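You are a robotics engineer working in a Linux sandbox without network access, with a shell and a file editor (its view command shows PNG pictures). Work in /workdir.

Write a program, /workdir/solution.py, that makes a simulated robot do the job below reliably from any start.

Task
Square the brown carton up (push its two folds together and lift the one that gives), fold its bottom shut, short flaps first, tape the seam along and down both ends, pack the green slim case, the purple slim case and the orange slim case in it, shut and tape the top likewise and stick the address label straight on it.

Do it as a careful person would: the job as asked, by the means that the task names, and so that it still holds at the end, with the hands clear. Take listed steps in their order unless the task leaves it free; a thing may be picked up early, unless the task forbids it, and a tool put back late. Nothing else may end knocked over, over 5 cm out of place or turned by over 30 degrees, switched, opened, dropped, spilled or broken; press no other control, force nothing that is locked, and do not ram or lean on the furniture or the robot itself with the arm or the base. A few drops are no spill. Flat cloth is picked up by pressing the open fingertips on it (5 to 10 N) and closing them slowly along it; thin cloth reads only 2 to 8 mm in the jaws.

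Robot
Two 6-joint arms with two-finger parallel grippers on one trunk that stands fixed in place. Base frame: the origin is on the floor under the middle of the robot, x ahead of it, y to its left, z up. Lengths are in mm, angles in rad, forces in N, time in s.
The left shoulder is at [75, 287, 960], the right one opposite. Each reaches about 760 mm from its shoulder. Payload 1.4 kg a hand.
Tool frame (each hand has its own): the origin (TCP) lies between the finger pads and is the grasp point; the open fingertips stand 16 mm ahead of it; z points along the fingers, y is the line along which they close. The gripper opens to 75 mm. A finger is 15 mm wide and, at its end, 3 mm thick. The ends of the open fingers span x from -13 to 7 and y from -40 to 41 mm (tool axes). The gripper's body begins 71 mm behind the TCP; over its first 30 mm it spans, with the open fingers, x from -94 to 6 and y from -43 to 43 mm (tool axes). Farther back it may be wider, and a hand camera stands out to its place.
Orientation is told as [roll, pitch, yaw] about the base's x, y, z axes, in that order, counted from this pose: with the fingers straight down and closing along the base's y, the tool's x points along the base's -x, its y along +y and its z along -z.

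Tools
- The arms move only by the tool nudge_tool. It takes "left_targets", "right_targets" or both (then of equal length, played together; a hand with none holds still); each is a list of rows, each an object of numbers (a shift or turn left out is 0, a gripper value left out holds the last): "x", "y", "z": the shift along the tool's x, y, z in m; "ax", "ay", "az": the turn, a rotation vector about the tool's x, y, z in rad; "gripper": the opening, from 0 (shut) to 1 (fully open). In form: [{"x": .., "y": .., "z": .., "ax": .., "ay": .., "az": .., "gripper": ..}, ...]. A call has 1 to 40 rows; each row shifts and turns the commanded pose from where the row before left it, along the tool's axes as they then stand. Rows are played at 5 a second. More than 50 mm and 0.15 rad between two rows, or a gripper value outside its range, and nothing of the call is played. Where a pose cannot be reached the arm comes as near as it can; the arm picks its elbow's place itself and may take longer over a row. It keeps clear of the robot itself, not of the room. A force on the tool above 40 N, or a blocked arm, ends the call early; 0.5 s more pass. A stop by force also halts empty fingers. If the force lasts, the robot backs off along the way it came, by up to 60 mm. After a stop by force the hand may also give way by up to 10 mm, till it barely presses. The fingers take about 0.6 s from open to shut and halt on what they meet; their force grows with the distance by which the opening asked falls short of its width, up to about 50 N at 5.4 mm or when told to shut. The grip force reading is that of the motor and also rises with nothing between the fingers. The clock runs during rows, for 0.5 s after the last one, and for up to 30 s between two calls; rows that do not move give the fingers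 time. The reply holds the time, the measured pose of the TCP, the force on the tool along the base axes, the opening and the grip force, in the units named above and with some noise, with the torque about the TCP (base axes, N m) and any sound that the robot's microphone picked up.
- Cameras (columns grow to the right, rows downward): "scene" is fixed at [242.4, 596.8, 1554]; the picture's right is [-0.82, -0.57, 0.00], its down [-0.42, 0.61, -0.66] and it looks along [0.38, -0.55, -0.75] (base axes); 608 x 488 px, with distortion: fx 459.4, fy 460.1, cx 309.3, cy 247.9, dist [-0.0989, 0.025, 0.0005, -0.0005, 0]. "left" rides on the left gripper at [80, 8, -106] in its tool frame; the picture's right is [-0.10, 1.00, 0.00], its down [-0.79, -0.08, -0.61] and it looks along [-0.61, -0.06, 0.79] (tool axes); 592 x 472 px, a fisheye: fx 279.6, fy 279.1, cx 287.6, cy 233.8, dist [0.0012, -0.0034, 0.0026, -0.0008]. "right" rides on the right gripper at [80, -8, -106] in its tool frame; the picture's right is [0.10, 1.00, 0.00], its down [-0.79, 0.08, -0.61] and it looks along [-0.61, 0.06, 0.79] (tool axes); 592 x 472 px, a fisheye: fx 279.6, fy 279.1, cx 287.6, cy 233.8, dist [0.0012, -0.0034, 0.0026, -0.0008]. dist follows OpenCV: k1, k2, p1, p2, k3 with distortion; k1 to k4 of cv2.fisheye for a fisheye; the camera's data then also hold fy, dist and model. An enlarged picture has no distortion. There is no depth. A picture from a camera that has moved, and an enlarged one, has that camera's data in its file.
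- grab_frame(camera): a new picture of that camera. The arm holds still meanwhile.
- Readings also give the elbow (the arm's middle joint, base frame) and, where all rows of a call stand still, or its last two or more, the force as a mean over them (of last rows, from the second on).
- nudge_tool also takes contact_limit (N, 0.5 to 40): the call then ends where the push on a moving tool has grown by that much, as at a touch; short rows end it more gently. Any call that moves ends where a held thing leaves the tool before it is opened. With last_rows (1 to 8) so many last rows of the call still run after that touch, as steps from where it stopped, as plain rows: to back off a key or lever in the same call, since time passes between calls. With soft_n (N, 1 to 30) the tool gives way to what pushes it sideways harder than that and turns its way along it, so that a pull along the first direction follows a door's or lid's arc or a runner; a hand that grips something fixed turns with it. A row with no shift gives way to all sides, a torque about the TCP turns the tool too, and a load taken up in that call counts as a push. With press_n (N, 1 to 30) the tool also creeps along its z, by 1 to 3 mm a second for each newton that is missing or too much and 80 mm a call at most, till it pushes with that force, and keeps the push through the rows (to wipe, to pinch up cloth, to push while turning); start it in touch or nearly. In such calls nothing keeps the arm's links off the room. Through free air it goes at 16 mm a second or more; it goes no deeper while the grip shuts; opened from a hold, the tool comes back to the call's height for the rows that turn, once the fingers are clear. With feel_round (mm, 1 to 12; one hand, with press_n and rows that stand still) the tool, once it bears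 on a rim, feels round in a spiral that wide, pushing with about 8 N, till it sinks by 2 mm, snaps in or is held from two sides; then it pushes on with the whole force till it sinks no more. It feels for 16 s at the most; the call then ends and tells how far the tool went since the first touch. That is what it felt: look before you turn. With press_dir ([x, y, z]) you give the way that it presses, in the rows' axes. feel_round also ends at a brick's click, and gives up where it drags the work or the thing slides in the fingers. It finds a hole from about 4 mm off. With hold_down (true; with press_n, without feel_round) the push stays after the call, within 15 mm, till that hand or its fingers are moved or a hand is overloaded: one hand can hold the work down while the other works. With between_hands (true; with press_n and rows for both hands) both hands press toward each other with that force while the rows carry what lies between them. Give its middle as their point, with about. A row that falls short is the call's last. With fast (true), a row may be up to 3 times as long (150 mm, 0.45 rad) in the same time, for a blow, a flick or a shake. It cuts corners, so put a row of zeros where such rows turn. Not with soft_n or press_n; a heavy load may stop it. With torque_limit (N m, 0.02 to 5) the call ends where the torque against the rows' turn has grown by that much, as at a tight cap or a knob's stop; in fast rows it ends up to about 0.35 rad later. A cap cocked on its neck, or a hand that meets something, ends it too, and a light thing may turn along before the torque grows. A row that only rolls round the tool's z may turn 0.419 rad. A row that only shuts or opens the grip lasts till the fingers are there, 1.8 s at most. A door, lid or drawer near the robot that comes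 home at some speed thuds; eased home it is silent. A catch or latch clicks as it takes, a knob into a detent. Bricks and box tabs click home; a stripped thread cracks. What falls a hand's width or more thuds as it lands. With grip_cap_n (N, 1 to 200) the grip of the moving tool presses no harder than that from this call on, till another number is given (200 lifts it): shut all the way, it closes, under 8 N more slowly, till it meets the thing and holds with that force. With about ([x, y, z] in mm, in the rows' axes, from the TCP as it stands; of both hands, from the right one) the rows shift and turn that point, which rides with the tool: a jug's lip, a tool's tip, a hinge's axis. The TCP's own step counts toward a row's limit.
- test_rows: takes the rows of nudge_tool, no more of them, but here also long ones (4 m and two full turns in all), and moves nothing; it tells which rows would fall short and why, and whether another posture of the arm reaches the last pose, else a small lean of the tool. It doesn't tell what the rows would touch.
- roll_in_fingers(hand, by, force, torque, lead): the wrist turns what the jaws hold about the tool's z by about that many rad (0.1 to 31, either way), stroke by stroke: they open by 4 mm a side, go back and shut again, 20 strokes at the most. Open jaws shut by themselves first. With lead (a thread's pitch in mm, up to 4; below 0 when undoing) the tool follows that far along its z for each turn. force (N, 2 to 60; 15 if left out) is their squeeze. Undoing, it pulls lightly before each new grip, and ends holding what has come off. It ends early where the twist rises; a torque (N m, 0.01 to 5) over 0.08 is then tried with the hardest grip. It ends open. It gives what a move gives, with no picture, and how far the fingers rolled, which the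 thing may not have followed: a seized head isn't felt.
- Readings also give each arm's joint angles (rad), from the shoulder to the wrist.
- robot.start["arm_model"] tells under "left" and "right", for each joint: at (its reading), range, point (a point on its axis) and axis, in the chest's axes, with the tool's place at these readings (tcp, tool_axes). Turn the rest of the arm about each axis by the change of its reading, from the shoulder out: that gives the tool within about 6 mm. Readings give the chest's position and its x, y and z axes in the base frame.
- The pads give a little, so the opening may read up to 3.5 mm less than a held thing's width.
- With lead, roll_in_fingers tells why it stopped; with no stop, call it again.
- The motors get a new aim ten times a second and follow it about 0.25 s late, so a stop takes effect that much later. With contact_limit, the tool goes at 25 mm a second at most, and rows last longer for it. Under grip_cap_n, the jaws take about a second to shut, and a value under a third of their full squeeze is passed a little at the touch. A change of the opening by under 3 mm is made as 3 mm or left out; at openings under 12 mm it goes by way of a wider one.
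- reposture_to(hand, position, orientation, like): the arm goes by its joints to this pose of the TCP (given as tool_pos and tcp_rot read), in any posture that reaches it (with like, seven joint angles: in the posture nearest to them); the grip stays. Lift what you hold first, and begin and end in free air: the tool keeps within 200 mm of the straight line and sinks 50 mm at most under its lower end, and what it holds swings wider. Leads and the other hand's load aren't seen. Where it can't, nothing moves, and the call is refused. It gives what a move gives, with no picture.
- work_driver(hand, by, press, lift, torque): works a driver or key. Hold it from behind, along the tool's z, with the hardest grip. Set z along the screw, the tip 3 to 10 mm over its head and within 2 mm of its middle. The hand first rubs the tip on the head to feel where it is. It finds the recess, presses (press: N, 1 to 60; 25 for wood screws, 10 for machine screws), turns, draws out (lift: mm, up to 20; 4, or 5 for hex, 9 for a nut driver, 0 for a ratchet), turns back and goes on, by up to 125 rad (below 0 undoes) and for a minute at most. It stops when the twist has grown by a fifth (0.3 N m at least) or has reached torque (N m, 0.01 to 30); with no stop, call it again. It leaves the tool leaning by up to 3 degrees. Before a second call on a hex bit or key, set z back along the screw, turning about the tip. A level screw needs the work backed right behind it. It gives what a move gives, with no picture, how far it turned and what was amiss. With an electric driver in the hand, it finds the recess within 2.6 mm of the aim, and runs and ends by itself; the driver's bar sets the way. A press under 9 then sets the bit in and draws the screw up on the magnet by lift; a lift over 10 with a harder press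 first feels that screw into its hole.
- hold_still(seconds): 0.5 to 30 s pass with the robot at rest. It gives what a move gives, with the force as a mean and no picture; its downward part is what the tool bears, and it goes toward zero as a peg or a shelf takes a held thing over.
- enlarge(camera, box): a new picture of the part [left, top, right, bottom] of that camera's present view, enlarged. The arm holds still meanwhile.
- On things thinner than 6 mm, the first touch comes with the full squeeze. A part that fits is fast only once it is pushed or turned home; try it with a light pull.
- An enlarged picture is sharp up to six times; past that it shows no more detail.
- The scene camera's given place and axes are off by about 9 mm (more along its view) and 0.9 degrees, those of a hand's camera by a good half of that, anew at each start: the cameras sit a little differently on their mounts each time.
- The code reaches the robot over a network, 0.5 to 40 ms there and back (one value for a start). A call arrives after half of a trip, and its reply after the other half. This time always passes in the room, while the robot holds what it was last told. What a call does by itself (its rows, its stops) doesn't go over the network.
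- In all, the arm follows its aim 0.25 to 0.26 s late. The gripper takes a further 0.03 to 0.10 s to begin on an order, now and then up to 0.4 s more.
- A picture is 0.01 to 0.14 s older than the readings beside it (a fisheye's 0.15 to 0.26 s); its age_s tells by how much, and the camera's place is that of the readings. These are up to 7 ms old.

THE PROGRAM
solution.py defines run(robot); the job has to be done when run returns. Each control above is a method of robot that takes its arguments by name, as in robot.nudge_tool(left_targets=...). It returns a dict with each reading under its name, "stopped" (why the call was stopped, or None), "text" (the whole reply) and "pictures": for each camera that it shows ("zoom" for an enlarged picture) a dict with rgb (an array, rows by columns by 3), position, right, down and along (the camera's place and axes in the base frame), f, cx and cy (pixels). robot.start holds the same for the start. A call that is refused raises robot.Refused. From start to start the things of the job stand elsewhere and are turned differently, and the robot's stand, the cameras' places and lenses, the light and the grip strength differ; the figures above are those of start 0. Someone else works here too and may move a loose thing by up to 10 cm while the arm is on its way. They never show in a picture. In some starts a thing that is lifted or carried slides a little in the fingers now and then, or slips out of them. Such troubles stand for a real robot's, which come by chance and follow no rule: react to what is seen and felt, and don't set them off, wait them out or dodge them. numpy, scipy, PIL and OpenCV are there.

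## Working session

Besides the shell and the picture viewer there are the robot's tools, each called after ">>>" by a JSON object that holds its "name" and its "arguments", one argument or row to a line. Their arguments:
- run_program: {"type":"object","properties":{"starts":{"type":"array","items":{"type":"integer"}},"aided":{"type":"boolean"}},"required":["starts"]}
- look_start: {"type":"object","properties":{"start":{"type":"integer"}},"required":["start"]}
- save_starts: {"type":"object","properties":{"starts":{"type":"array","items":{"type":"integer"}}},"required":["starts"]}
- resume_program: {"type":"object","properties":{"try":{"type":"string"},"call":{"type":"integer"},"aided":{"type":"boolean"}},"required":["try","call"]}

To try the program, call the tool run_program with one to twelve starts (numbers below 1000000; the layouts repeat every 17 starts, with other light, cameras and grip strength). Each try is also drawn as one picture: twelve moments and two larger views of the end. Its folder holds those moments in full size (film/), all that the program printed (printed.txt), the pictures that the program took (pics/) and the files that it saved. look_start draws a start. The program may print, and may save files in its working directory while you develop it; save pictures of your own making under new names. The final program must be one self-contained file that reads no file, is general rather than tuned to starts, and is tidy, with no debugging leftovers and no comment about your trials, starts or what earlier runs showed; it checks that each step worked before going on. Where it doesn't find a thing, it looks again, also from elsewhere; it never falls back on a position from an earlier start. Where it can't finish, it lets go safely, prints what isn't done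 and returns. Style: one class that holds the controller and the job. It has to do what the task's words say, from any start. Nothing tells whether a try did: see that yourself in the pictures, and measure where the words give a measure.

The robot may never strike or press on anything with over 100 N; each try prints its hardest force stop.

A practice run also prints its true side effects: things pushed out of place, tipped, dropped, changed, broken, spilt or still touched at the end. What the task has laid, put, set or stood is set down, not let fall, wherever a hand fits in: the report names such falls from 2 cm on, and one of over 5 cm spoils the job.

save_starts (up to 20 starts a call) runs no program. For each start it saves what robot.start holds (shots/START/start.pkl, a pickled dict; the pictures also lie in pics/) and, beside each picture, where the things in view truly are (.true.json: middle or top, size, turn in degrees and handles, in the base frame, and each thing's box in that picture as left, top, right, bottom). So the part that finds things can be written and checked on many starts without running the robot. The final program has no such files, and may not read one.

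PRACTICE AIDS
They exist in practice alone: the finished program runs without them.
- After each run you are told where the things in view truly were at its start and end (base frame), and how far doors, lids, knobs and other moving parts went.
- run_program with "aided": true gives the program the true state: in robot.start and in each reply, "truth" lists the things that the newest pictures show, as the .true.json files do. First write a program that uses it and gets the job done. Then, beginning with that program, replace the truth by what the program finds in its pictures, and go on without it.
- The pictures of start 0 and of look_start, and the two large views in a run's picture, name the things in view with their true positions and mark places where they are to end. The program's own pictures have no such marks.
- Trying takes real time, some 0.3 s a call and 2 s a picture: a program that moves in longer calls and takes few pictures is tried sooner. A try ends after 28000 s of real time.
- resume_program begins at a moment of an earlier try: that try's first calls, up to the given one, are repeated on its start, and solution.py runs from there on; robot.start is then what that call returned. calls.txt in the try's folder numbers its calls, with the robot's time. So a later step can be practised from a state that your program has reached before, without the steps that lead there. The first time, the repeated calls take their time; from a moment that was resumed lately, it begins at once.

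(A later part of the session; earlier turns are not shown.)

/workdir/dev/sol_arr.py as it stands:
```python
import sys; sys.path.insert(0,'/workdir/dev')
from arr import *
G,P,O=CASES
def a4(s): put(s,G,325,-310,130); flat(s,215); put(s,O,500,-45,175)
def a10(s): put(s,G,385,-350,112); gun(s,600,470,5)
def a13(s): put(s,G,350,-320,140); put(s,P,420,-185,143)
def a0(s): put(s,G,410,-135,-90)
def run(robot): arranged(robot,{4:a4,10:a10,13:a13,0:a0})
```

>>> {"name": "run_program", "arguments": {
  "starts": [208,214,217,204,205,206,210,219],
  "aided": true
}}

```text
start 208: the program ran to its end; ended at 1722 s after 1235 calls; force stops 0; side effects: none; picture: runs/132_start208/film.png
truly, at the start (base frame, mm): brown carton middle [435.0, 235.0, 742.0], turned -90.0 degrees; green slim case middle [317.0, -175.0, 759.0], turned -90.0 degrees; brown carton inside top [390.0, 235.0, 828.0], turned -90.0 degrees; purple slim case middle [401.0, -175.0, 759.0], turned -90.0 degrees; orange slim case middle [485.0, -175.0, 759.0], turned -90.0 degrees; address label middle [605.0, -180.0, 815.0], turned -90.0 degrees; brown carton back bottom flap middle [341.0, 65.0, 752.0], turned to 0.0 degrees (shut 90.0, open 0.0); brown carton right bottom flap middle [345.0, 40.0, 745.0], turned to -0.0 degrees (shut 90.0, open 0.0); brown carton front bottom flap middle [341.0, 235.0, 742.0], turned to 0.0 degrees (shut 90.0, open 0.0); brown carton back wall middle [435.0, 65.0, 752.0], turned to 178.0 degrees (shut 90.0, open 0.0); brown carton left bottom flap middle [345.0, 260.0, 749.0], turned to 0.0 degrees (shut 90.0, open 0.0); brown carton left wall middle [435.0, 260.0, 749.0], turned to 2.0 degrees (shut 90.0, open 0.0); brown carton back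 top flap middle [529.0, 65.0, 752.0], turned to 0.0 degrees (shut 90.0, open 0.0); brown carton front top flap middle [529.0, 235.0, 742.0], turned to 0.0 degrees (shut 90.0, open 0.0); brown carton left top flap middle [525.0, 260.0, 749.0], turned to 0.0 degrees (shut 90.0, open 0.0); label feeder middle [631.0, -180.0, 777.0], turned -90.0 degrees
truly, at the end (base frame, mm): brown carton middle [350.0, 136.0, 792.0], turned 24.0 degrees; address label middle [365.0, 90.0, 845.0], turned -66.0 degrees; brown carton left top flap middle [323.0, 29.0, 839.0], turned to 89.9 degrees (shut 90.0, open 0.0); brown carton left wall middle [283.0, 11.0, 792.0], turned to 89.7 degrees (shut 90.0, open 0.0); brown carton back top flap middle [404.0, 17.0, 843.0], turned to 90.1 degrees (shut 90.0, open 0.0); brown carton back wall middle [421.0, -22.0, 792.0], turned to 90.3 degrees (shut 90.0, open 0.0); red tape gun middle [467.0, 484.0, 769.0], turned 11.0 degrees; brown carton front top flap middle [368.0, 97.0, 843.0], turned to 90.2 degrees (shut 90.0, open 0.0); brown carton right top flap middle [448.0, 85.0, 839.0], turned to 89.9 degrees (shut 90.0, open 0.0); label feeder middle [629.0, -182.0, 777.0], turned -88.0 degrees
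truly, parts that move: brown carton back bottom flap turns from 90 (shut) to 0 (open) degrees: 0 at the start, -6.3 to 90.3 on the way, 90 at the end; brown carton right bottom flap turns from 90 (shut) to 0 (open) degrees: -0 at the start, -0.4 to 122.1 on the way, 89.7 at the end; brown carton front bottom flap turns from 90 (shut) to 0 (open) degrees: 0 at the start, -6.5 to 90.3 on the way, 90 at the end; brown carton back wall turns from 90 (shut) to 0 (open) degrees: 178 at the start, 46.1 to 178 on the way, 90.3 at the end; brown carton left bottom flap turns from 90 (shut) to 0 (open) degrees: 0 at the start, -0.5 to 114.2 on the way, 89.7 at the end; brown carton left wall turns from 90 (shut) to 0 (open) degrees: 2 at the start, 2 to 133.9 on the way, 89.7 at the end; brown carton back top flap turns from 90 (shut) to 0 (open) degrees: 0 at the start, -6 to 90.3 on the way, 90.1 at the end; brown carton front top flap turns from 90 (shut) to 0 (open) degrees: 0 at the start, -7 to 90.3 on the way, 90.2 at the end
Trouble: the carton did not turn over.
Trouble: the arms were stopped: stopped in row 7 (right hand): the held thing left the tool; the commanded pose is now the measured one.
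The carton is packed, taped and labelled.

start 214: the program ran to its end; ended at 1703 s after 1187 calls; force stops 0; side effects: parcel label is still touched; picture: runs/132_start214/film.png
truly, at the start (base frame, mm): brown carton middle [504.0, 167.0, 742.0], turned -113.0 degrees; green slim case middle [377.0, -252.0, 759.0], turned 94.0 degrees; brown carton inside top [463.0, 184.0, 828.0], turned -113.0 degrees; purple slim case middle [458.0, -203.0, 759.0], turned -85.0 degrees; orange slim case middle [538.0, -222.0, 759.0], turned -88.0 degrees; address label middle [625.0, -260.0, 815.0], turned -83.0 degrees; brown carton back bottom flap middle [352.0, 47.0, 752.0], turned to 0.0 degrees (shut 90.0, open 0.0); brown carton right wall middle [429.0, -13.0, 745.0], turned to 2.0 degrees (shut 90.0, open 0.0); brown carton right bottom flap middle [346.0, 22.0, 745.0], turned to -0.0 degrees (shut 90.0, open 0.0); brown carton back wall middle [439.0, 11.0, 752.0], turned to 178.0 degrees (shut 90.0, open 0.0); brown carton right top flap middle [512.0, -47.0, 745.0], turned to -0.0 degrees (shut 90.0, open 0.0); brown carton back top flap middle [525.0, -26.0, 752.0], turned to 0.0 degrees (shut 90.0, open 0.0); brown carton front bottom flap middle [418.0, 203.0, 742.0], turned to 0.0 degrees (shut 90.0, open 0.0); brown carton left bottom flap middle [431.0, 225.0, 749.0], turned to 0.0 degrees (shut 90.0, open 0.0); label feeder middle [651.0, -257.0, 777.0], turned -83.0 degrees; brown carton left wall middle [514.0, 190.0, 749.0], turned to 2.0 degrees (shut 90.0, open 0.0)
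truly, at the end (base frame, mm): brown carton middle [349.0, 147.0, 792.0], turned 27.0 degrees; address label middle [301.0, -238.0, 971.0], turned -179.0 degrees; brown carton left top flap middle [327.0, 39.0, 839.0], turned to 89.9 degrees (shut 90.0, open 0.0); brown carton left wall middle [289.0, 19.0, 792.0], turned to 89.7 degrees (shut 90.0, open 0.0); brown carton back top flap middle [409.0, 31.0, 843.0], turned to 90.2 degrees (shut 90.0, open 0.0); brown carton back wall middle [428.0, -8.0, 792.0], turned to 90.3 degrees (shut 90.0, open 0.0); brown carton front top flap middle [369.0, 108.0, 843.0], turned to 90.2 degrees (shut 90.0, open 0.0); brown carton right top flap middle [450.0, 100.0, 839.0], turned to 89.9 degrees (shut 90.0, open 0.0)
truly, parts that move: brown carton back bottom flap turns from 90 (shut) to 0 (open) degrees: 0 at the start, -5.6 to 90.3 on the way, 90 at the end; brown carton right wall turns from 90 (shut) to 0 (open) degrees: 2 at the start, 2 to 126.1 on the way, 89.7 at the end; brown carton right bottom flap turns from 90 (shut) to 0 (open) degrees: -0 at the start, -0 to 124 on the way, 89.8 at the end; brown carton back wall turns from 90 (shut) to 0 (open) degrees: 178 at the start, 53.9 to 178 on the way, 90.3 at the end; brown carton right top flap turns from 90 (shut) to 0 (open) degrees: -0 at the start, -2.2 to 111.7 on the way, 89.9 at the end; brown carton back top flap turns from 90 (shut) to 0 (open) degrees: 0 at the start, -5.7 to 90.3 on the way, 90.2 at the end; brown carton front bottom flap turns from 90 (shut) to 0 (open) degrees: 0 at the start, -5.9 to 90.3 on the way, 90 at the end; brown carton left bottom flap turns from 90 (shut) to 0 (open) degrees: 0 at the start, -1.2 to 115.3 on the way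, 89.7 at the end
Trouble: the carton did not stay square.
Trouble: the arms were stopped: stopped in row 4 (right hand): the held thing left the tool; the commanded pose is now the measured one.
Trouble: the hand did not get down round the green case.
Trouble: the label is not in the fingers.
Trouble: the address label was not found.
Trouble: the address label was not found.
Trouble: the address label was not found.
Trouble: the address label was not found.
Trouble: the address label was not found.
Not done: sticking the label on.

start 217: the program ran to its end; ended at 177 s after 97 calls; force stops 0; side effects: purple slim case was let fall 4 cm into its place; picture: runs/132_start217/film.png
truly, at the start (base frame, mm): brown carton middle [527.0, 230.0, 742.0], turned -101.0 degrees; green slim case middle [343.0, -290.0, 759.0], turned 97.0 degrees; brown carton inside top [483.0, 239.0, 828.0], turned -101.0 degrees; purple slim case middle [433.0, -161.0, 759.0], turned -79.0 degrees; orange slim case middle [541.0, -141.0, 759.0], turned -85.0 degrees; address label middle [626.0, -148.0, 815.0], turned -90.0 degrees; brown carton back bottom flap middle [401.0, 82.0, 752.0], turned to 0.0 degrees (shut 90.0, open 0.0); brown carton front bottom flap middle [435.0, 249.0, 742.0], turned to 0.0 degrees (shut 90.0, open 0.0); brown carton left bottom flap middle [443.0, 272.0, 749.0], turned to 0.0 degrees (shut 90.0, open 0.0); brown carton back wall middle [493.0, 63.0, 752.0], turned to 178.0 degrees (shut 90.0, open 0.0); brown carton left wall middle [531.0, 255.0, 749.0], turned to 2.0 degrees (shut 90.0, open 0.0); brown carton back top flap middle [585.0, 45.0, 752.0], turned to 0.0 degrees (shut 90.0, open 0.0); brown carton front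 top flap middle [618.0, 212.0, 742.0], turned to 0.0 degrees (shut 90.0, open 0.0); brown carton left top flap middle [620.0, 237.0, 749.0], turned to 0.0 degrees (shut 90.0, open 0.0)
truly, at the end (base frame, mm): brown carton middle [527.0, 230.0, 742.0], turned -101.0 degrees; green slim case middle [348.0, -325.0, 759.0], turned 140.0 degrees; brown carton inside top [483.0, 239.0, 828.0], turned -101.0 degrees; purple slim case middle [436.0, -162.0, 759.0], turned -82.0 degrees; orange slim case middle [541.0, -141.0, 759.0], turned -85.0 degrees; address label middle [626.0, -148.0, 815.0], turned -90.0 degrees; brown carton right wall middle [488.0, 39.0, 745.0], turned to 2.0 degrees (shut 90.0, open 0.0); label feeder middle [652.0, -147.0, 777.0], turned -90.0 degrees; brown carton right bottom flap middle [400.0, 57.0, 745.0], turned to -0.0 degrees (shut 90.0, open 0.0); brown carton back wall middle [493.0, 63.0, 752.0], turned to 178.0 degrees (shut 90.0, open 0.0); brown carton right top flap middle [576.0, 21.0, 745.0], turned to -0.0 degrees (shut 90.0, open 0.0); brown carton back bottom flap middle [401.0, 82.0, 752.0], turned to 0.0 degrees (shut 90.0, open 0.0); brown carton back top flap middle [585.0, 45.0, 752.0], turned to 0.0 degrees (shut 90.0, open 0.0); brown carton left bottom flap middle [443.0, 272.0, 749.0], turned to 0.0 degrees (shut 90.0, open 0.0); brown carton front bottom flap middle [435.0, 249.0, 742.0], turned to 0.0 degrees (shut 90.0, open 0.0); brown carton front top flap middle [618.0, 212.0, 742.0], turned to 0.0 degrees (shut 90.0, open 0.0)
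truly, parts that move: brown carton back bottom flap turns from 90 (shut) to 0 (open) degrees: 0 at the start, 0 to 0 on the way, 0 at the end; brown carton front bottom flap turns from 90 (shut) to 0 (open) degrees: 0 at the start, 0 to 0 on the way, 0 at the end; brown carton left bottom flap turns from 90 (shut) to 0 (open) degrees: 0 at the start, 0 to 0 on the way, 0 at the end; brown carton back wall turns from 90 (shut) to 0 (open) degrees: 178 at the start, 178 to 178 on the way, 178 at the end; brown carton left wall turns from 90 (shut) to 0 (open) degrees: 2 at the start, 2 to 2 on the way, 2 at the end; brown carton back top flap turns from 90 (shut) to 0 (open) degrees: 0 at the start, 0 to 0 on the way, 0 at the end; brown carton front top flap turns from 90 (shut) to 0 (open) degrees: 0 at the start, 0 to 0 on the way, 0 at the end; brown carton left top flap turns from 90 (shut) to 0 (open) degrees: 0 at the start, 0 to 0 on the way, 0 at the end
EXC RuntimeError('the arms were stopped: stopped in row 7 (right hand): the held thing left the tool; the commanded pose is now the measured one')

start 204: the program ran to its end; ended at 1454 s after 1013 calls; force stops 0; side effects: green slim case was let fall 4 cm into its place; purple slim case was let fall 2 cm into its place; picture: runs/132_start204/film.png
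truly, at the start (base frame, mm): brown carton middle [535.0, 235.0, 742.0], turned -90.0 degrees; green slim case middle [399.0, -202.0, 759.0], turned -61.0 degrees; brown carton inside top [490.0, 235.0, 828.0], turned -90.0 degrees; purple slim case middle [501.0, -175.0, 759.0], turned -90.0 degrees; orange slim case middle [604.0, -195.0, 759.0], turned 71.0 degrees; address label middle [705.0, -180.0, 815.0], turned -90.0 degrees; brown carton back bottom flap middle [441.0, 65.0, 752.0], turned to 0.0 degrees (shut 90.0, open 0.0); brown carton right bottom flap middle [445.0, 40.0, 745.0], turned to -0.0 degrees (shut 90.0, open 0.0); brown carton front bottom flap middle [441.0, 235.0, 742.0], turned to 0.0 degrees (shut 90.0, open 0.0); brown carton left bottom flap middle [445.0, 260.0, 749.0], turned to 0.0 degrees (shut 90.0, open 0.0); brown carton back wall middle [535.0, 65.0, 752.0], turned to 178.0 degrees (shut 90.0, open 0.0); brown carton left wall middle [535.0, 260.0, 749.0], turned to 2.0 degrees (shut 90.0, open 0.0); brown carton back top flap middle [629.0, 65.0, 752.0], turned to 0.0 degrees (shut 90.0, open 0.0); brown carton front top flap middle [629.0, 235.0, 742.0], turned to 0.0 degrees (shut 90.0, open 0.0); brown carton left top flap middle [625.0, 260.0, 749.0], turned to 0.0 degrees (shut 90.0, open 0.0); label feeder middle [731.0, -180.0, 777.0], turned -90.0 degrees
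truly, at the end (base frame, mm): brown carton middle [428.0, 129.0, 792.0], turned -6.0 degrees; green slim case middle [417.0, 93.0, 766.0], turned 176.0 degrees; purple slim case middle [406.0, -3.0, 766.0], turned 171.0 degrees; orange slim case middle [604.0, -195.0, 759.0], turned 71.0 degrees; address label middle [705.0, -180.0, 815.0], turned -90.0 degrees; brown carton back top flap middle [408.0, -44.0, 886.0], turned to -1.3 degrees (shut 90.0, open 0.0); brown carton back wall middle [408.0, -43.0, 792.0], turned to 89.9 degrees (shut 90.0, open 0.0); brown carton left top flap middle [308.0, 55.0, 882.0], turned to 1.0 degrees (shut 90.0, open 0.0); brown carton left wall middle [307.0, 55.0, 792.0], turned to 90.1 degrees (shut 90.0, open 0.0); brown carton right top flap middle [529.0, 31.0, 882.0], turned to 0.8 degrees (shut 90.0, open 0.0); brown carton front top flap middle [428.0, 130.0, 886.0], turned to -1.4 degrees (shut 90.0, open 0.0); red tape gun middle [562.0, 489.0, 769.0], turned 12.0 degrees
truly, parts that move: brown carton back bottom flap turns from 90 (shut) to 0 (open) degrees: 0 at the start, -5.7 to 90.3 on the way, 90 at the end; brown carton right bottom flap turns from 90 (shut) to 0 (open) degrees: -0 at the start, -0 to 124 on the way, 89.7 at the end; brown carton front bottom flap turns from 90 (shut) to 0 (open) degrees: 0 at the start, -6.8 to 90.3 on the way, 90 at the end; brown carton left bottom flap turns from 90 (shut) to 0 (open) degrees: 0 at the start, -0.4 to 130.6 on the way, 89.7 at the end; brown carton back wall turns from 90 (shut) to 0 (open) degrees: 178 at the start, 46.8 to 178 on the way, 89.9 at the end; brown carton left wall turns from 90 (shut) to 0 (open) degrees: 2 at the start, 2 to 133.2 on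 the way, 90.1 at the end; brown carton back top flap turns from 90 (shut) to 0 (open) degrees: 0 at the start, -7.3 to 13.4 on the way, -1.3 at the end; brown carton front top flap turns from 90 (shut) to 0 (open) degrees: 0 at the start, -8.2 to 6.2 on the way, -1.4 at the end
Trouble: the near flap did not fold.
Trouble: the far flap did not fold.
Trouble: the fingers found no gap between the cases.
Trouble: the fingers found no gap between the cases.
Trouble: the fingers found no gap between the cases.
Trouble: the fingers found no gap between the cases.
Trouble: the fingers found no gap between the cases.
Trouble: the fingers found no gap between the cases.
Not done: packing the cases, shutting and taping the top, sticking the label on.

start 205: the program ran to its end; ended at 1667 s after 1067 calls; force stops 0; side effects: none; picture: runs/132_start205/film.png
truly, at the start (base frame, mm): green slim case middle [240.0, -240.0, 759.0], turned -87.0 degrees; brown carton inside top [405.0, 193.0, 828.0], turned -86.0 degrees; purple slim case middle [324.0, -247.0, 759.0], turned -86.0 degrees; orange slim case middle [419.0, -191.0, 759.0], turned -74.0 degrees; address label middle [542.0, -197.0, 815.0], turned -119.0 degrees; brown carton front bottom flap middle [356.0, 190.0, 742.0], turned to 0.0 degrees (shut 90.0, open 0.0); brown carton left bottom flap middle [358.0, 215.0, 749.0], turned to 0.0 degrees (shut 90.0, open 0.0); brown carton back bottom flap middle [369.0, 20.0, 752.0], turned to 0.0 degrees (shut 90.0, open 0.0); brown carton right bottom flap middle [375.0, -4.0, 745.0], turned to -0.0 degrees (shut 90.0, open 0.0); brown carton left wall middle [448.0, 222.0, 749.0], turned to 2.0 degrees (shut 90.0, open 0.0); brown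 carton back wall middle [462.0, 27.0, 752.0], turned to 178.0 degrees (shut 90.0, open 0.0); label feeder middle [565.0, -210.0, 777.0], turned -119.0 degrees; brown carton right wall middle [464.0, 2.0, 745.0], turned to 2.0 degrees (shut 90.0, open 0.0); brown carton left top flap middle [537.0, 229.0, 749.0], turned to 0.0 degrees (shut 90.0, open 0.0); brown carton front top flap middle [543.0, 204.0, 742.0], turned to 0.0 degrees (shut 90.0, open 0.0); brown carton back top flap middle [556.0, 34.0, 752.0], turned to 0.0 degrees (shut 90.0, open 0.0)
truly, at the end (base frame, mm): brown carton middle [346.0, 194.0, 792.0], turned 27.0 degrees; address label middle [362.0, 154.0, 845.0], turned -63.0 degrees; brown carton front top flap middle [366.0, 155.0, 843.0], turned to 90.0 degrees (shut 90.0, open 0.0); red tape gun middle [506.0, 444.0, 769.0], turned 18.0 degrees; label feeder middle [565.0, -210.0, 777.0], turned -119.0 degrees; brown carton left top flap middle [325.0, 85.0, 839.0], turned to 89.7 degrees (shut 90.0, open 0.0); brown carton left wall middle [286.0, 65.0, 792.0], turned to 90.2 degrees (shut 90.0, open 0.0); brown carton back top flap middle [405.0, 77.0, 843.0], turned to 89.9 degrees (shut 90.0, open 0.0); brown carton back wall middle [425.0, 39.0, 792.0], turned to 89.8 degrees (shut 90.0, open 0.0); brown carton front bottom flap middle [366.0, 155.0, 742.0], turned to 90.0 degrees (shut 90.0, open 0.0)
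truly, parts that move: brown carton front bottom flap turns from 90 (shut) to 0 (open) degrees: 0 at the start, -5.9 to 90.3 on the way, 90 at the end; brown carton left bottom flap turns from 90 (shut) to 0 (open) degrees: 0 at the start, -0.4 to 111.8 on the way, 89.7 at the end; brown carton back bottom flap turns from 90 (shut) to 0 (open) degrees: 0 at the start, -5.2 to 90.3 on the way, 90 at the end; brown carton right bottom flap turns from 90 (shut) to 0 (open) degrees: -0 at the start, -0.3 to 120 on the way, 89.8 at the end; brown carton left wall turns from 90 (shut) to 0 (open) degrees: 2 at the start, 2 to 135 on the way, 90.2 at the end; brown carton back wall turns from 90 (shut) to 0 (open) degrees: 178 at the start, 45 to 178 on the way, 89.8 at the end; brown carton right wall turns from 90 (shut) to 0 (open) degrees: 2 at the start, 2 to 135 on the way, 90.2 at the end; brown carton left top flap turns from 90 (shut) to 0 (open) degrees: 0 at the start, -0.9 to 115.9 on the way, 89.7 at the end
Trouble: the label does not lie straight on the carton.
Trouble: the label does not lie straight on the carton.
Trouble: the label does not lie straight on the carton.
Trouble: the label does not lie straight on the carton.
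Trouble: the label does not lie straight on the carton.
Trouble: the label does not lie straight on the carton.
Not done: sticking the label on.

start 206: the program ran to its end; ended at 957 s after 701 calls; force stops 1, the hardest at 45 N; side effects: none; picture: runs/132_start206/film.png
truly, at the start (base frame, mm): brown carton middle [356.0, 221.0, 742.0], turned -66.0 degrees; green slim case middle [278.0, -229.0, 759.0], turned -87.0 degrees; brown carton inside top [316.0, 202.0, 828.0], turned -66.0 degrees; purple slim case middle [351.0, -175.0, 759.0], turned -90.0 degrees; orange slim case middle [428.0, -169.0, 759.0], turned 81.0 degrees; address label middle [542.0, -159.0, 815.0], turned -107.0 degrees; brown carton back bottom flap middle [340.0, 27.0, 752.0], turned to 0.0 degrees (shut 90.0, open 0.0); brown carton front bottom flap middle [271.0, 182.0, 742.0], turned to 0.0 degrees (shut 90.0, open 0.0); brown carton back wall middle [426.0, 66.0, 752.0], turned to 178.0 degrees (shut 90.0, open 0.0); brown carton left bottom flap middle [264.0, 206.0, 749.0], turned to 0.0 degrees (shut 90.0, open 0.0); brown carton left wall middle [346.0, 243.0, 749.0], turned to 2.0 degrees (shut 90.0, open 0.0); brown carton back top flap middle [512.0, 104.0, 752.0], turned to 0.0 degrees (shut 90.0, open 0.0); brown carton front top flap middle [442.0, 259.0, 742.0], turned to 0.0 degrees (shut 90.0, open 0.0); brown carton left top flap middle [428.0, 280.0, 749.0], turned to 0.0 degrees (shut 90.0, open 0.0); label feeder middle [566.0, -167.0, 777.0], turned -107.0 degrees; leaflet middle [690.0, 188.0, 873.0], turned -84.0 degrees
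truly, at the end (base frame, mm): brown carton middle [374.0, 116.0, 792.0], turned 3.0 degrees; green slim case middle [233.0, -258.0, 759.0], turned -88.0 degrees; purple slim case middle [351.0, -175.0, 759.0], turned -90.0 degrees; orange slim case middle [428.0, -169.0, 759.0], turned 81.0 degrees; address label middle [542.0, -159.0, 815.0], turned -107.0 degrees; brown carton back top flap middle [383.0, -58.0, 886.0], turned to -1.4 degrees (shut 90.0, open 0.0); brown carton left top flap middle [267.0, 24.0, 882.0], turned to 0.1 degrees (shut 90.0, open 0.0); brown carton back wall middle [383.0, -57.0, 792.0], turned to 89.9 degrees (shut 90.0, open 0.0); brown carton left wall middle [267.0, 24.0, 792.0], turned to 90.1 degrees (shut 90.0, open 0.0); red tape gun middle [427.0, 492.0, 769.0], turned -4.0 degrees; brown carton back bottom flap middle [381.0, -14.0, 742.0], turned to 90.1 degrees (shut 90.0, open 0.0); brown carton right top flap middle [489.0, 35.0, 882.0], turned to 1.1 degrees (shut 90.0, open 0.0); brown carton left bottom flap middle [310.0, 26.0, 746.0], turned to 89.8 degrees (shut 90.0, open 0.0); label feeder middle [566.0, -167.0, 777.0], turned -107.0 degrees; brown carton front top flap middle [374.0, 117.0, 886.0], turned to -1.3 degrees (shut 90.0, open 0.0); brown carton right wall middle [490.0, 35.0, 792.0], turned to 90.1 degrees (shut 90.0, open 0.0)
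truly, parts that move: brown carton back bottom flap turns from 90 (shut) to 0 (open) degrees: 0 at the start, -5.5 to 90.3 on the way, 90.1 at the end; brown carton front bottom flap turns from 90 (shut) to 0 (open) degrees: 0 at the start, -5 to 90.3 on the way, 90.1 at the end; brown carton back wall turns from 90 (shut) to 0 (open) degrees: 178 at the start, 45 to 178 on the way, 89.9 at the end; brown carton left bottom flap turns from 90 (shut) to 0 (open) degrees: 0 at the start, -0.5 to 113.2 on the way, 89.8 at the end; brown carton left wall turns from 90 (shut) to 0 (open) degrees: 2 at the start, 2 to 135 on the way, 90.1 at the end; brown carton back top flap turns from 90 (shut) to 0 (open) degrees: 0 at the start, -5 to 8.3 on the way, -1.4 at the end; brown carton front top flap turns from 90 (shut) to 0 (open) degrees: 0 at the start, -5.5 to 3.5 on the way, -1.3 at the end; brown carton left top flap turns from 90 (shut) to 0 (open) degrees: 0 at the start, 0 to 0.1 on the way, 0.1 at the end
Trouble: the arms were stopped: stopped in row 4 (right hand): the force on the tool passed its limit at 45 N (the readings are from after the stop); the commanded pose is now the measured one.
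Trouble: an arm could not reach its place.
Trouble: an arm could not reach its place.
Trouble: reposture_to was refused: it found no way there; nothing moved.
Trouble: an arm could not reach its place.
Trouble: an arm could not reach its place.
Not done: packing the cases, shutting and taping the top, sticking the label on.

start 210: the program ran to its end; ended at 1358 s after 923 calls; force stops 0; side effects: none; picture: runs/132_start210/film.png
truly, at the start (base frame, mm): brown carton middle [514.0, 188.0, 742.0], turned -97.0 degrees; green slim case middle [299.0, -258.0, 759.0], turned -104.0 degrees; brown carton inside top [470.0, 194.0, 828.0], turned -97.0 degrees; purple slim case middle [405.0, -214.0, 759.0], turned -85.0 degrees; orange slim case middle [536.0, -206.0, 759.0], turned -105.0 degrees; address label middle [666.0, -165.0, 815.0], turned -115.0 degrees; brown carton back bottom flap middle [400.0, 31.0, 752.0], turned to 0.0 degrees (shut 90.0, open 0.0); brown carton right bottom flap middle [401.0, 6.0, 745.0], turned to -0.0 degrees (shut 90.0, open 0.0); brown carton front bottom flap middle [421.0, 200.0, 742.0], turned to 0.0 degrees (shut 90.0, open 0.0); brown carton back wall middle [493.0, 20.0, 752.0], turned to 178.0 degrees (shut 90.0, open 0.0); brown carton left bottom flap middle [428.0, 224.0, 749.0], turned to 0.0 degrees (shut 90.0, open 0.0); brown carton back top flap middle [586.0, 8.0, 752.0], turned to 0.0 degrees (shut 90.0, open 0.0); brown carton left wall middle [517.0, 213.0, 749.0], turned to 2.0 degrees (shut 90.0, open 0.0); label feeder middle [689.0, -176.0, 777.0], turned -115.0 degrees; brown carton front top flap middle [607.0, 177.0, 742.0], turned to 0.0 degrees (shut 90.0, open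 0.0); brown carton left top flap middle [606.0, 202.0, 749.0], turned to 0.0 degrees (shut 90.0, open 0.0)
truly, at the end (base frame, mm): brown carton middle [346.0, 172.0, 792.0], turned 25.0 degrees; address label middle [361.0, 132.0, 845.0], turned -64.0 degrees; red tape gun middle [435.0, 498.0, 769.0], turned 21.0 degrees; brown carton left top flap middle [321.0, 64.0, 839.0], turned to 89.9 degrees (shut 90.0, open 0.0); brown carton left wall middle [282.0, 46.0, 792.0], turned to 89.6 degrees (shut 90.0, open 0.0); brown carton back top flap middle [402.0, 54.0, 843.0], turned to 90.1 degrees (shut 90.0, open 0.0); brown carton back wall middle [420.0, 15.0, 792.0], turned to 90.4 degrees (shut 90.0, open 0.0); brown carton front top flap middle [364.0, 132.0, 843.0], turned to 90.2 degrees (shut 90.0, open 0.0)
truly, parts that move: brown carton back bottom flap turns from 90 (shut) to 0 (open) degrees: 0 at the start, -6.8 to 90.3 on the way, 90 at the end; brown carton right bottom flap turns from 90 (shut) to 0 (open) degrees: -0 at the start, -0.6 to 119.8 on the way, 89.9 at the end; brown carton front bottom flap turns from 90 (shut) to 0 (open) degrees: 0 at the start, -6.3 to 90.3 on the way, 90 at the end; brown carton back wall turns from 90 (shut) to 0 (open) degrees: 178 at the start, 45 to 178 on the way, 90.4 at the end; brown carton left bottom flap turns from 90 (shut) to 0 (open) degrees: 0 at the start, -0.1 to 113.5 on the way, 89.7 at the end; brown carton back top flap turns from 90 (shut) to 0 (open) degrees: 0 at the start, -5 to 90.3 on the way, 90.1 at the end; brown carton left wall turns from 90 (shut) to 0 (open) degrees: 2 at the start, 2 to 135 on the way, 89.6 at the end; brown carton front top flap turns from 90 (shut)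 to 0 (open) degrees: 0 at the start, -6.7 to 90.3 on the way, 90.2 at the end
The carton is packed, taped and labelled.

start 219: the program ran to its end; ended at 1589 s after 1112 calls; force stops 0; side effects: none; picture: runs/132_start219/film.png
truly, at the start (base frame, mm): brown carton middle [447.0, 240.0, 742.0], turned -103.0 degrees; green slim case middle [306.0, -162.0, 759.0], turned -98.0 degrees; brown carton inside top [404.0, 250.0, 828.0], turned -103.0 degrees; purple slim case middle [440.0, -188.0, 759.0], turned -172.0 degrees; orange slim case middle [641.0, 48.0, 759.0], turned -72.0 degrees; address label middle [625.0, -177.0, 815.0], turned -114.0 degrees; brown carton back bottom flap middle [319.0, 95.0, 752.0], turned to 0.0 degrees (shut 90.0, open 0.0); brown carton right bottom flap middle [317.0, 69.0, 745.0], turned to -0.0 degrees (shut 90.0, open 0.0); brown carton right wall middle [405.0, 50.0, 745.0], turned to 2.0 degrees (shut 90.0, open 0.0); brown carton back wall middle [410.0, 74.0, 752.0], turned to 178.0 degrees (shut 90.0, open 0.0); brown carton front bottom flap middle [356.0, 261.0, 742.0], turned to 0.0 degrees (shut 90.0, open 0.0); brown carton left bottom flap middle [365.0, 284.0, 749.0], turned to 0.0 degrees (shut 90.0, open 0.0); brown carton back top flap middle [502.0, 54.0, 752.0], turned to 0.0 degrees (shut 90.0, open 0.0); brown carton left wall middle [453.0, 265.0, 749.0], turned to 2.0 degrees (shut 90.0, open 0.0); brown carton front top flap middle [539.0, 220.0, 742.0], turned to 0.0 degrees (shut 90.0, open 0.0); brown carton left top flap middle [541.0, 245.0, 749.0], turned to 0.0 degrees (shut 90.0, open 0.0)
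truly, at the end (base frame, mm): brown carton middle [335.0, 168.0, 792.0], turned 27.0 degrees; address label middle [354.0, 122.0, 845.0], turned -63.0 degrees; brown carton left top flap middle [313.0, 59.0, 839.0], turned to 89.9 degrees (shut 90.0, open 0.0); brown carton left wall middle [275.0, 40.0, 792.0], turned to 89.9 degrees (shut 90.0, open 0.0); brown carton back top flap middle [395.0, 51.0, 843.0], turned to 90.1 degrees (shut 90.0, open 0.0); brown carton back wall middle [414.0, 13.0, 792.0], turned to 90.1 degrees (shut 90.0, open 0.0); brown carton front top flap middle [355.0, 129.0, 843.0], turned to 90.1 degrees (shut 90.0, open 0.0); red tape gun middle [504.0, 499.0, 769.0], turned 18.0 degrees
truly, parts that move: brown carton back bottom flap turns from 90 (shut) to 0 (open) degrees: 0 at the start, -5 to 90.3 on the way, 90 at the end; brown carton right bottom flap turns from 90 (shut) to 0 (open) degrees: -0 at the start, -0 to 123.6 on the way, 89.7 at the end; brown carton right wall turns from 90 (shut) to 0 (open) degrees: 2 at the start, 2 to 135 on the way, 89.9 at the end; brown carton back wall turns from 90 (shut) to 0 (open) degrees: 178 at the start, 45 to 178 on the way, 90.1 at the end; brown carton front bottom flap turns from 90 (shut) to 0 (open) degrees: 0 at the start, -5.4 to 90.3 on the way, 90 at the end; brown carton left bottom flap turns from 90 (shut) to 0 (open) degrees: 0 at the start, -0.9 to 115.8 on the way, 89.7 at the end; brown carton back top flap turns from 90 (shut) to 0 (open) degrees: 0 at the start, -5.9 to 90.3 on the way, 90.1 at the end; brown carton left wall turns from 90 (shut) to 0 (open) degrees: 2 at the start, 2 to 135 on the way, 89.9 at the end
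The carton is packed, taped and labelled.
```

```bash
cd /workdir; cp solution.py dev/sol_arr.py; cp dev/clean129.py solution.py; for s in 206 204; do echo "=== $s"; grep -v "^CK.*let_go" runs/132_start$s/log.txt | cut -c1-230 | head -48; done
```

```text
=== 206
layout 2
CK 59 calibrate TRUE [391,143,747,24] B l0 r-0 f0 b0 sq2 T l0 r-0 f0 b t93
CK 136 set_up TRUE [398,80,876,12] B l0 r0 f-0 b-1 sq89 T l0 r1 f-1 b1 t254
CK 376 seal TRUE [382,72,876,26] B l90 r90 f90 b90 sq90 T l0 r1 f1 b1 t600
CK 419 set_upright TRUE [366,35,792,1] B l90 r90 f90 b90 sq90 T l0 r1 f1 b1 t656
  #472>> stopped in row 4 (right hand): the force on the tool passed its limit at 45 N (the readings are from after the stop); the commanded pose is now the measured one
ERR #472 the arms were stopped: stopped in row 4 (right hand): the force on the tool passed its limit at 45 N (the readings are from after the stop); the commanded pose is now the measured one ['take_case:1654', 'straddle:763', 'g
  #503>> right hand out of reach, approached as far as the arm can: row 3 (row 3: the arm would meet the robot's body; short by 5.0 mm and 0.0 rad)
  #505>> right hand out of reach, approached as far as the arm can: row 1 (row 1: the arm would meet the robot's body; short by 8.0 mm and 0.017 rad)
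  #507>> right hand out of reach, approached as far as the arm can: row 1 (row 1: the arm would meet the robot's body; short by 11.0 mm and 0.017 rad)
  #509>> right hand out of reach, approached as far as the arm can: row 1 (row 1: the arm would meet the robot's body; short by 9.0 mm and 0.017 rad)
ERR #510 an arm could not reach its place ['take_case:1654', 'straddle:763', 'go:728', 'move:36', 'move:716', 'move:36', 'move:714'] TRUE [378,30,792,3] B l90 r90 f90 b90 sq90 T l0 r1 f-1 b-1
  #547>> right hand out of reach, approached as far as the arm can: row 1 (row 1: the arm would meet the robot's body; short by 12.0 mm and 0.052 rad)
  #550>> right hand out of reach, approached as far as the arm can: row 1 (row 1: the arm would meet the robot's body; short by 19.0 mm and 0.0 rad)
  #552>> right hand out of reach, approached as far as the arm can: row 1 (row 1: the arm would meet the robot's body; short by 8.0 mm and 0.017 rad)
ERR #553 an arm could not reach its place ['take_case:1654', 'straddle:763', 'go:728', 'move:36', 'move:716', 'move:36', 'move:714'] TRUE [378,30,792,3] B l90 r90 f90 b90 sq90 T l0 r1 f-1 b-1
  #588>> right hand out of reach, approached as far as the arm can: row 3 (row 3: the arm would meet the robot's body; short by 8.0 mm and 0.0 rad)
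ERR #588 reposture_to was refused: it found no way there; nothing moved ['take_case:1654', 'straddle:763', 'go:728', 'move:36', 'move:712', 'regain_command:723', 'call:24', 'call:569'] TRUE [378,30,792,3] B l90 r90 f90 b90 sq90 T 
  #619>> right hand out of reach, approached as far as the arm can: row 3 (row 3: the arm would meet the robot's body; short by 6.0 mm and 0.0 rad)
  #621>> right hand out of reach, approached as far as the arm can: row 1 (row 1: the arm would meet the robot's body; short by 11.0 mm and 0.035 rad)
  #623>> right hand out of reach, approached as far as the arm can: row 1 (row 1: the arm would meet the robot's body; short by 11.0 mm and 0.017 rad)
  #625>> right hand out of reach, approached as far as the arm can: row 1 (row 1: the arm would meet the robot's body; short by 11.0 mm and 0.017 rad)
ERR #626 an arm could not reach its place ['take_case:1654', 'straddle:763', 'go:728', 'move:36', 'move:716', 'move:36', 'move:714'] TRUE [378,30,792,3] B l90 r90 f90 b90 sq90 T l0 r1 f-1 b-1
  #657>> right hand out of reach, approached as far as the arm can: row 3 (row 3: the arm would meet the robot's body; short by 8.0 mm and 0.0 rad)
  #659>> right hand out of reach, approached as far as the arm can: row 1 (row 1: the arm would meet the robot's body; short by 12.0 mm and 0.035 rad)
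  #661>> right hand out of reach, approached as far as the arm can: row 1 (row 1: the arm would meet the robot's body; short by 11.0 mm and 0.017 rad)
  #663>> right hand out of reach, approached as far as the arm can: row 1 (row 1: the arm would meet the robot's body; short by 8.0 mm and 0.017 rad)
ERR #664 an arm could not reach its place ['take_case:1654', 'straddle:763', 'go:728', 'move:36', 'move:716', 'move:36', 'move:714'] TRUE [378,30,792,3] B l90 r90 f90 b90 sq90 T l0 r1 f-1 b-1
CK 700 job TRUE [378,30,792,3] B l90 r90 f90 b90 sq90 T l0 r1 f-1 b-1 t957
=== 204
layout 0
CK 59 calibrate TRUE [535,150,747,0] B l0 r-0 f0 b0 sq2 T l0 r-0 f0 b t94
arranged green case [408,-137,740,-91]
CK 87 arranged t151
  #159>> right hand out of reach, approached as far as the arm can: row 1 (row 1: the arm can't take that pose from this posture; short by 0.0 mm and 0.087 rad)
CK 169 set_up TRUE [473,88,876,9] B l0 r0 f-0 b-1 sq89 T l0 r1 f-0 b0 t300
ERR #273 the near flap did not fold ['fold_short_flaps:1278', 'fold:1254', '_fo:100', 'fold_on:1267'] TRUE [464,100,876,25] B l72 r82 f-1 b-3 sq87 T l0 r1 f-1 b2
ERR #340 the far flap did not fold ['fold_short_flaps:1272', 'fold:1254', '_fo:100', 'fold_on:1267'] TRUE [414,83,890,23] B l88 r61 f-2 b-1 sq88 T l0 r1 f6 b0
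follow#402 standing_shape None q [0.8] l [0.01] TRUE [408,80,876,38] B l76 r54 f-2 b-1 sq88 T l0 r1 f-0 b2
CK 589 seal TRUE [430,76,876,30] B l90 r90 f90 b90 sq90 T l0 r1 f1 b1 t890
CK 631 set_upright TRUE [453,53,792,-1] B l90 r90 f90 b90 sq90 T l0 r1 f1 b0 t945
    case in fingers green case [ 2.8 -1.  -2. ] [0.72, 0.75, 0.69] [1,2,-1]
    case in fingers purple case [-1.2  2.1 -2. ] [0.82, 0.83, 0.79] [-3,3,4]
ERR #834 the fingers found no gap between the cases ['pack:1750', 'spread_cases:1736'] TRUE [436,58,792,2] B l90 r90 f90 b90 sq90 T l6 r1 f-1 b-1
ERR #856 the fingers found no gap between the cases ['pack:1750', 'spread_cases:1736'] TRUE [436,58,792,2] B l90 r90 f90 b90 sq90 T l10 r1 f-1 b-1
ERR #881 the fingers found no gap between the cases ['pack:1750', 'spread_cases:1736'] TRUE [438,59,792,2] B l90 r90 f90 b90 sq90 T l9 r1 f-1 b-1
ERR #906 the fingers found no gap between the cases ['pack:1750', 'spread_cases:1736'] TRUE [439,60,792,2] B l90 r90 f90 b90 sq90 T l9 r1 f-1 b-1
ERR #928 the fingers found no gap between the cases ['pack:1750', 'spread_cases:1736'] TRUE [439,61,792,1] B l90 r90 f90 b90 sq90 T l11 r1 f-1 b-1
ERR #977 the fingers found no gap between the cases ['pack:1750', 'spread_cases:1736'] TRUE [425,50,796,1] B l90 r90 f90 b90 sq90 T l7 r1 f-1 b-1
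CK 1013 job TRUE [418,43,792,-7] B l90 r90 f90 b90 sq90 T l1 r1 f-1 b-1 t1454
```

```bash
cd /workdir; for s in 214 205; do echo "=== $s"; grep -v "^CK.*let_go\|spot address label None" runs/132_start$s/log.txt | cut -c1-230 | head -40; done
```

```text
=== 214
layout 10
CK 59 calibrate TRUE [472,89,747,-23] B l0 r-0 f0 b0 sq2 T l0 r-0 f0 b t94
arranged green case [383,-350,740,-69]
arranged gun [591,470,739,6]
CK 105 arranged t178
ERR #156 the carton did not stay square ['square:1100'] TRUE [445,138,846,3] B l0 r0 f0 b0 sq69 T l0 r-0 f-0 b0
  #177>> stopped in row 4 (right hand): the held thing left the tool; the commanded pose is now the measured one
ERR #177 the arms were stopped: stopped in row 4 (right hand): the held thing left the tool; the commanded pose is now the measured one ['stand_up:1138', 'grip_flaps:1161', 'grip:735', 'move:36', 'move:710'] TRUE [462,165,856,5] B
CK 213 set_up TRUE [393,67,876,10] B l-1 r1 f-0 b-1 sq88 T l0 r1 f-0 b2 t366
CK 456 seal TRUE [379,50,876,23] B l90 r90 f90 b90 sq90 T l0 r1 f1 b1 t720
CK 497 set_upright TRUE [376,24,792,-2] B l90 r90 f90 b90 sq90 T l0 r1 f1 b1 t775
ERR #579 the hand did not get down round the green case ['take_case:1654', 'straddle:767'] TRUE [388,22,792,2] B l90 r90 f90 b90 sq90 T l0 r1 f-1 b-1
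    case in fingers green case [ 4.1  2.6 -1. ] [0.86, 0.87, 0.86] [-1,7,1]
    case in fingers purple case [ 2.5  2.6 -0.4] [0.89, 0.9, 0.88] [0,7,1]
  #696>> the right forearm leant on something, up to 5 N
    case in fingers orange case [ 5.  2. -2.] [0.89, 0.91, 0.88] [2,9,-1]
CK 768 pack TRUE [390,47,792,-2] B l90 r90 f90 b90 sq90 T l-1 r-2 f-0 b-1 t1100
CK 990 seal TRUE [389,70,792,27] B l90 r90 f90 b90 sq90 T l90 r90 f90 b90 t1420
ERR #1023 the label is not in the fingers ['lay_label:1836', '_lf:163', 'label_in_fingers:1820'] TRUE [389,70,792,27] B l90 r90 f90 b90 sq90 T l90 r90 f90 b90
ERR #1049 the address label was not found ['take_label:1793', 'come_to:933', '<lambda>:1793', 'find:919'] TRUE [389,70,792,27] B l90 r90 f90 b90 sq90 T l90 r90 f90 b90
ERR #1075 the address label was not found ['take_label:1793', 'come_to:933', '<lambda>:1793', 'find:919'] TRUE [389,70,792,27] B l90 r90 f90 b90 sq90 T l90 r90 f90 b90
ERR #1101 the address label was not found ['take_label:1793', 'come_to:933', '<lambda>:1793', 'find:919'] TRUE [389,70,792,27] B l90 r90 f90 b90 sq90 T l90 r90 f90 b90
ERR #1127 the address label was not found ['take_label:1793', 'come_to:933', '<lambda>:1793', 'find:919'] TRUE [389,70,792,27] B l90 r90 f90 b90 sq90 T l90 r90 f90 b90
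ERR #1153 the address label was not found ['take_label:1793', 'come_to:933', '<lambda>:1793', 'find:919'] TRUE [389,70,792,27] B l90 r90 f90 b90 sq90 T l90 r90 f90 b90
CK 1187 job TRUE [389,70,792,27] B l90 r90 f90 b90 sq90 T l90 r90 f90 b90 t1703
=== 205
layout 1
CK 59 calibrate TRUE [456,112,747,4] B l0 r-0 f0 b0 sq2 T l0 r-0 f0 b t93
CK 135 set_up TRUE [410,55,876,6] B l-0 r0 f-0 b-1 sq87 T l0 r1 f0 b0 t248
CK 377 seal TRUE [392,46,876,20] B l90 r90 f90 b90 sq90 T l0 r1 f1 b1 t596
CK 418 set_upright TRUE [373,12,792,-6] B l90 r90 f90 b90 sq90 T l0 r1 f1 b1 t650
    case in fingers green case [-3.4  3.1 -3. ] [0.92, 0.92, 0.91] [-5,-7,1]
    case in fingers purple case [-0.6  5.6 -2.5] [0.94, 0.95, 0.93] [-2,-7,4]
    case in fingers orange case [-1.2  4.8 -3. ] [0.92, 0.94, 0.92] [-3,-8,3]
CK 603 pack TRUE [389,28,792,-5] B l90 r90 f90 b90 sq90 T l-1 r-1 f-1 b-1 t887
CK 820 seal TRUE [384,56,792,24] B l90 r90 f90 b90 sq90 T l90 r90 f90 b90 t1199
follow#925 standing_shape None q [0.96] l [0.06] TRUE [386,116,792,27] B l90 r90 f90 b90 sq90 T l90 r90 f90 b90
ERR #925 the label does not lie straight on the carton ['label:1878'] TRUE [386,116,792,27] B l90 r90 f90 b90 sq90 T l90 r90 f90 b90
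follow#951 standing_shape None q [0.96] l [0.06] TRUE [386,116,792,27] B l90 r90 f90 b90 sq90 T l90 r90 f90 b90
ERR #951 the label does not lie straight on the carton ['label:1878'] TRUE [386,116,792,27] B l90 r90 f90 b90 sq90 T l90 r90 f90 b90
follow#977 standing_shape None q [0.96] l [0.06] TRUE [386,116,792,27] B l90 r90 f90 b90 sq90 T l90 r90 f90 b90
ERR #977 the label does not lie straight on the carton ['label:1878'] TRUE [386,116,792,27] B l90 r90 f90 b90 sq90 T l90 r90 f90 b90
follow#1004 standing_shape None q [0.96] l [0.06] TRUE [386,116,792,27] B l90 r90 f90 b90 sq90 T l90 r90 f90 b90
ERR #1004 the label does not lie straight on the carton ['label:1878'] TRUE [386,116,792,27] B l90 r90 f90 b90 sq90 T l90 r90 f90 b90
follow#1030 standing_shape None q [0.96] l [0.06] TRUE [386,116,792,27] B l90 r90 f90 b90 sq90 T l90 r90 f90 b90
ERR #1030 the label does not lie straight on the carton ['label:1878'] TRUE [386,116,792,27] B l90 r90 f90 b90 sq90 T l90 r90 f90 b90
follow#1056 standing_shape None q [0.96] l [0.06] TRUE [386,116,792,27] B l90 r90 f90 b90 sq90 T l90 r90 f90 b90
ERR #1056 the label does not lie straight on the carton ['label:1878'] TRUE [386,116,792,27] B l90 r90 f90 b90 sq90 T l90 r90 f90 b90
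CK 1067 job TRUE [386,116,792,27] B l90 r90 f90 b90 sq90 T l90 r90 f90 b90 t1667
```

```bash
cd /workdir; ls; ls src dev | head -100; wc -l src/*.py solution.py; cmp solution.py dev/clean129.py && echo same; ls runs | tail -12
```

```text
core.py
dev
log.txt
pics
runs
shots
solution.py
src
src129
start0
dev:
F
L
R
S
T
__pycache__
a.png
arr.py
ba.py
base.py
build.py
cal2.py
cl.py
clean124.py
clean127.py
clean129.py
clear.py
dd.py
dry.py
e.py
ends.py
fake.py
fallback118.py
fd.py
fitcal.py
fitk.py
gap.py
guns.pk
h.py
job.py
kin.py
kin0.py
l.sh
last.sh
lay.py
lay2.py
lay3.py
layouts.pk
lk.py
m0.png
m1.png
m2.png
mc.py
mc2.py
mg.py
mo.py
mont.py
ov.py
parks.pk
pv.py
py
rect.py
s1.py
s2.py
s3.py
s4.py
s4a.py
s5.py
sol_arr.py
sol_full.py
t1.py
t2.py
t3.py
t4.py
t5.py
t7.py
t8.py
t9.py
tab.py
tp.py
tu.py
tu2.py

src:
0_geometry.py
1_vision.py
2_shapes.py
4_motion.py
5_find.py
6_open.py
7_close.py
8_tape.py
90_pack.py
91_label.py
92_job.py
   141 src/0_geometry.py
   143 src/1_vision.py
   255 src/2_shapes.py
   324 src/4_motion.py
    91 src/5_find.py
   257 src/6_open.py
    95 src/7_close.py
   238 src/8_tape.py
   216 src/90_pack.py
   118 src/91_label.py
    71 src/92_job.py
  1891 solution.py
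  3840 total
same
130_start8
131_start25
131_start42
131_start8
132_start204
132_start205
132_start206
132_start208
132_start210
132_start214
132_start217
132_start219
```

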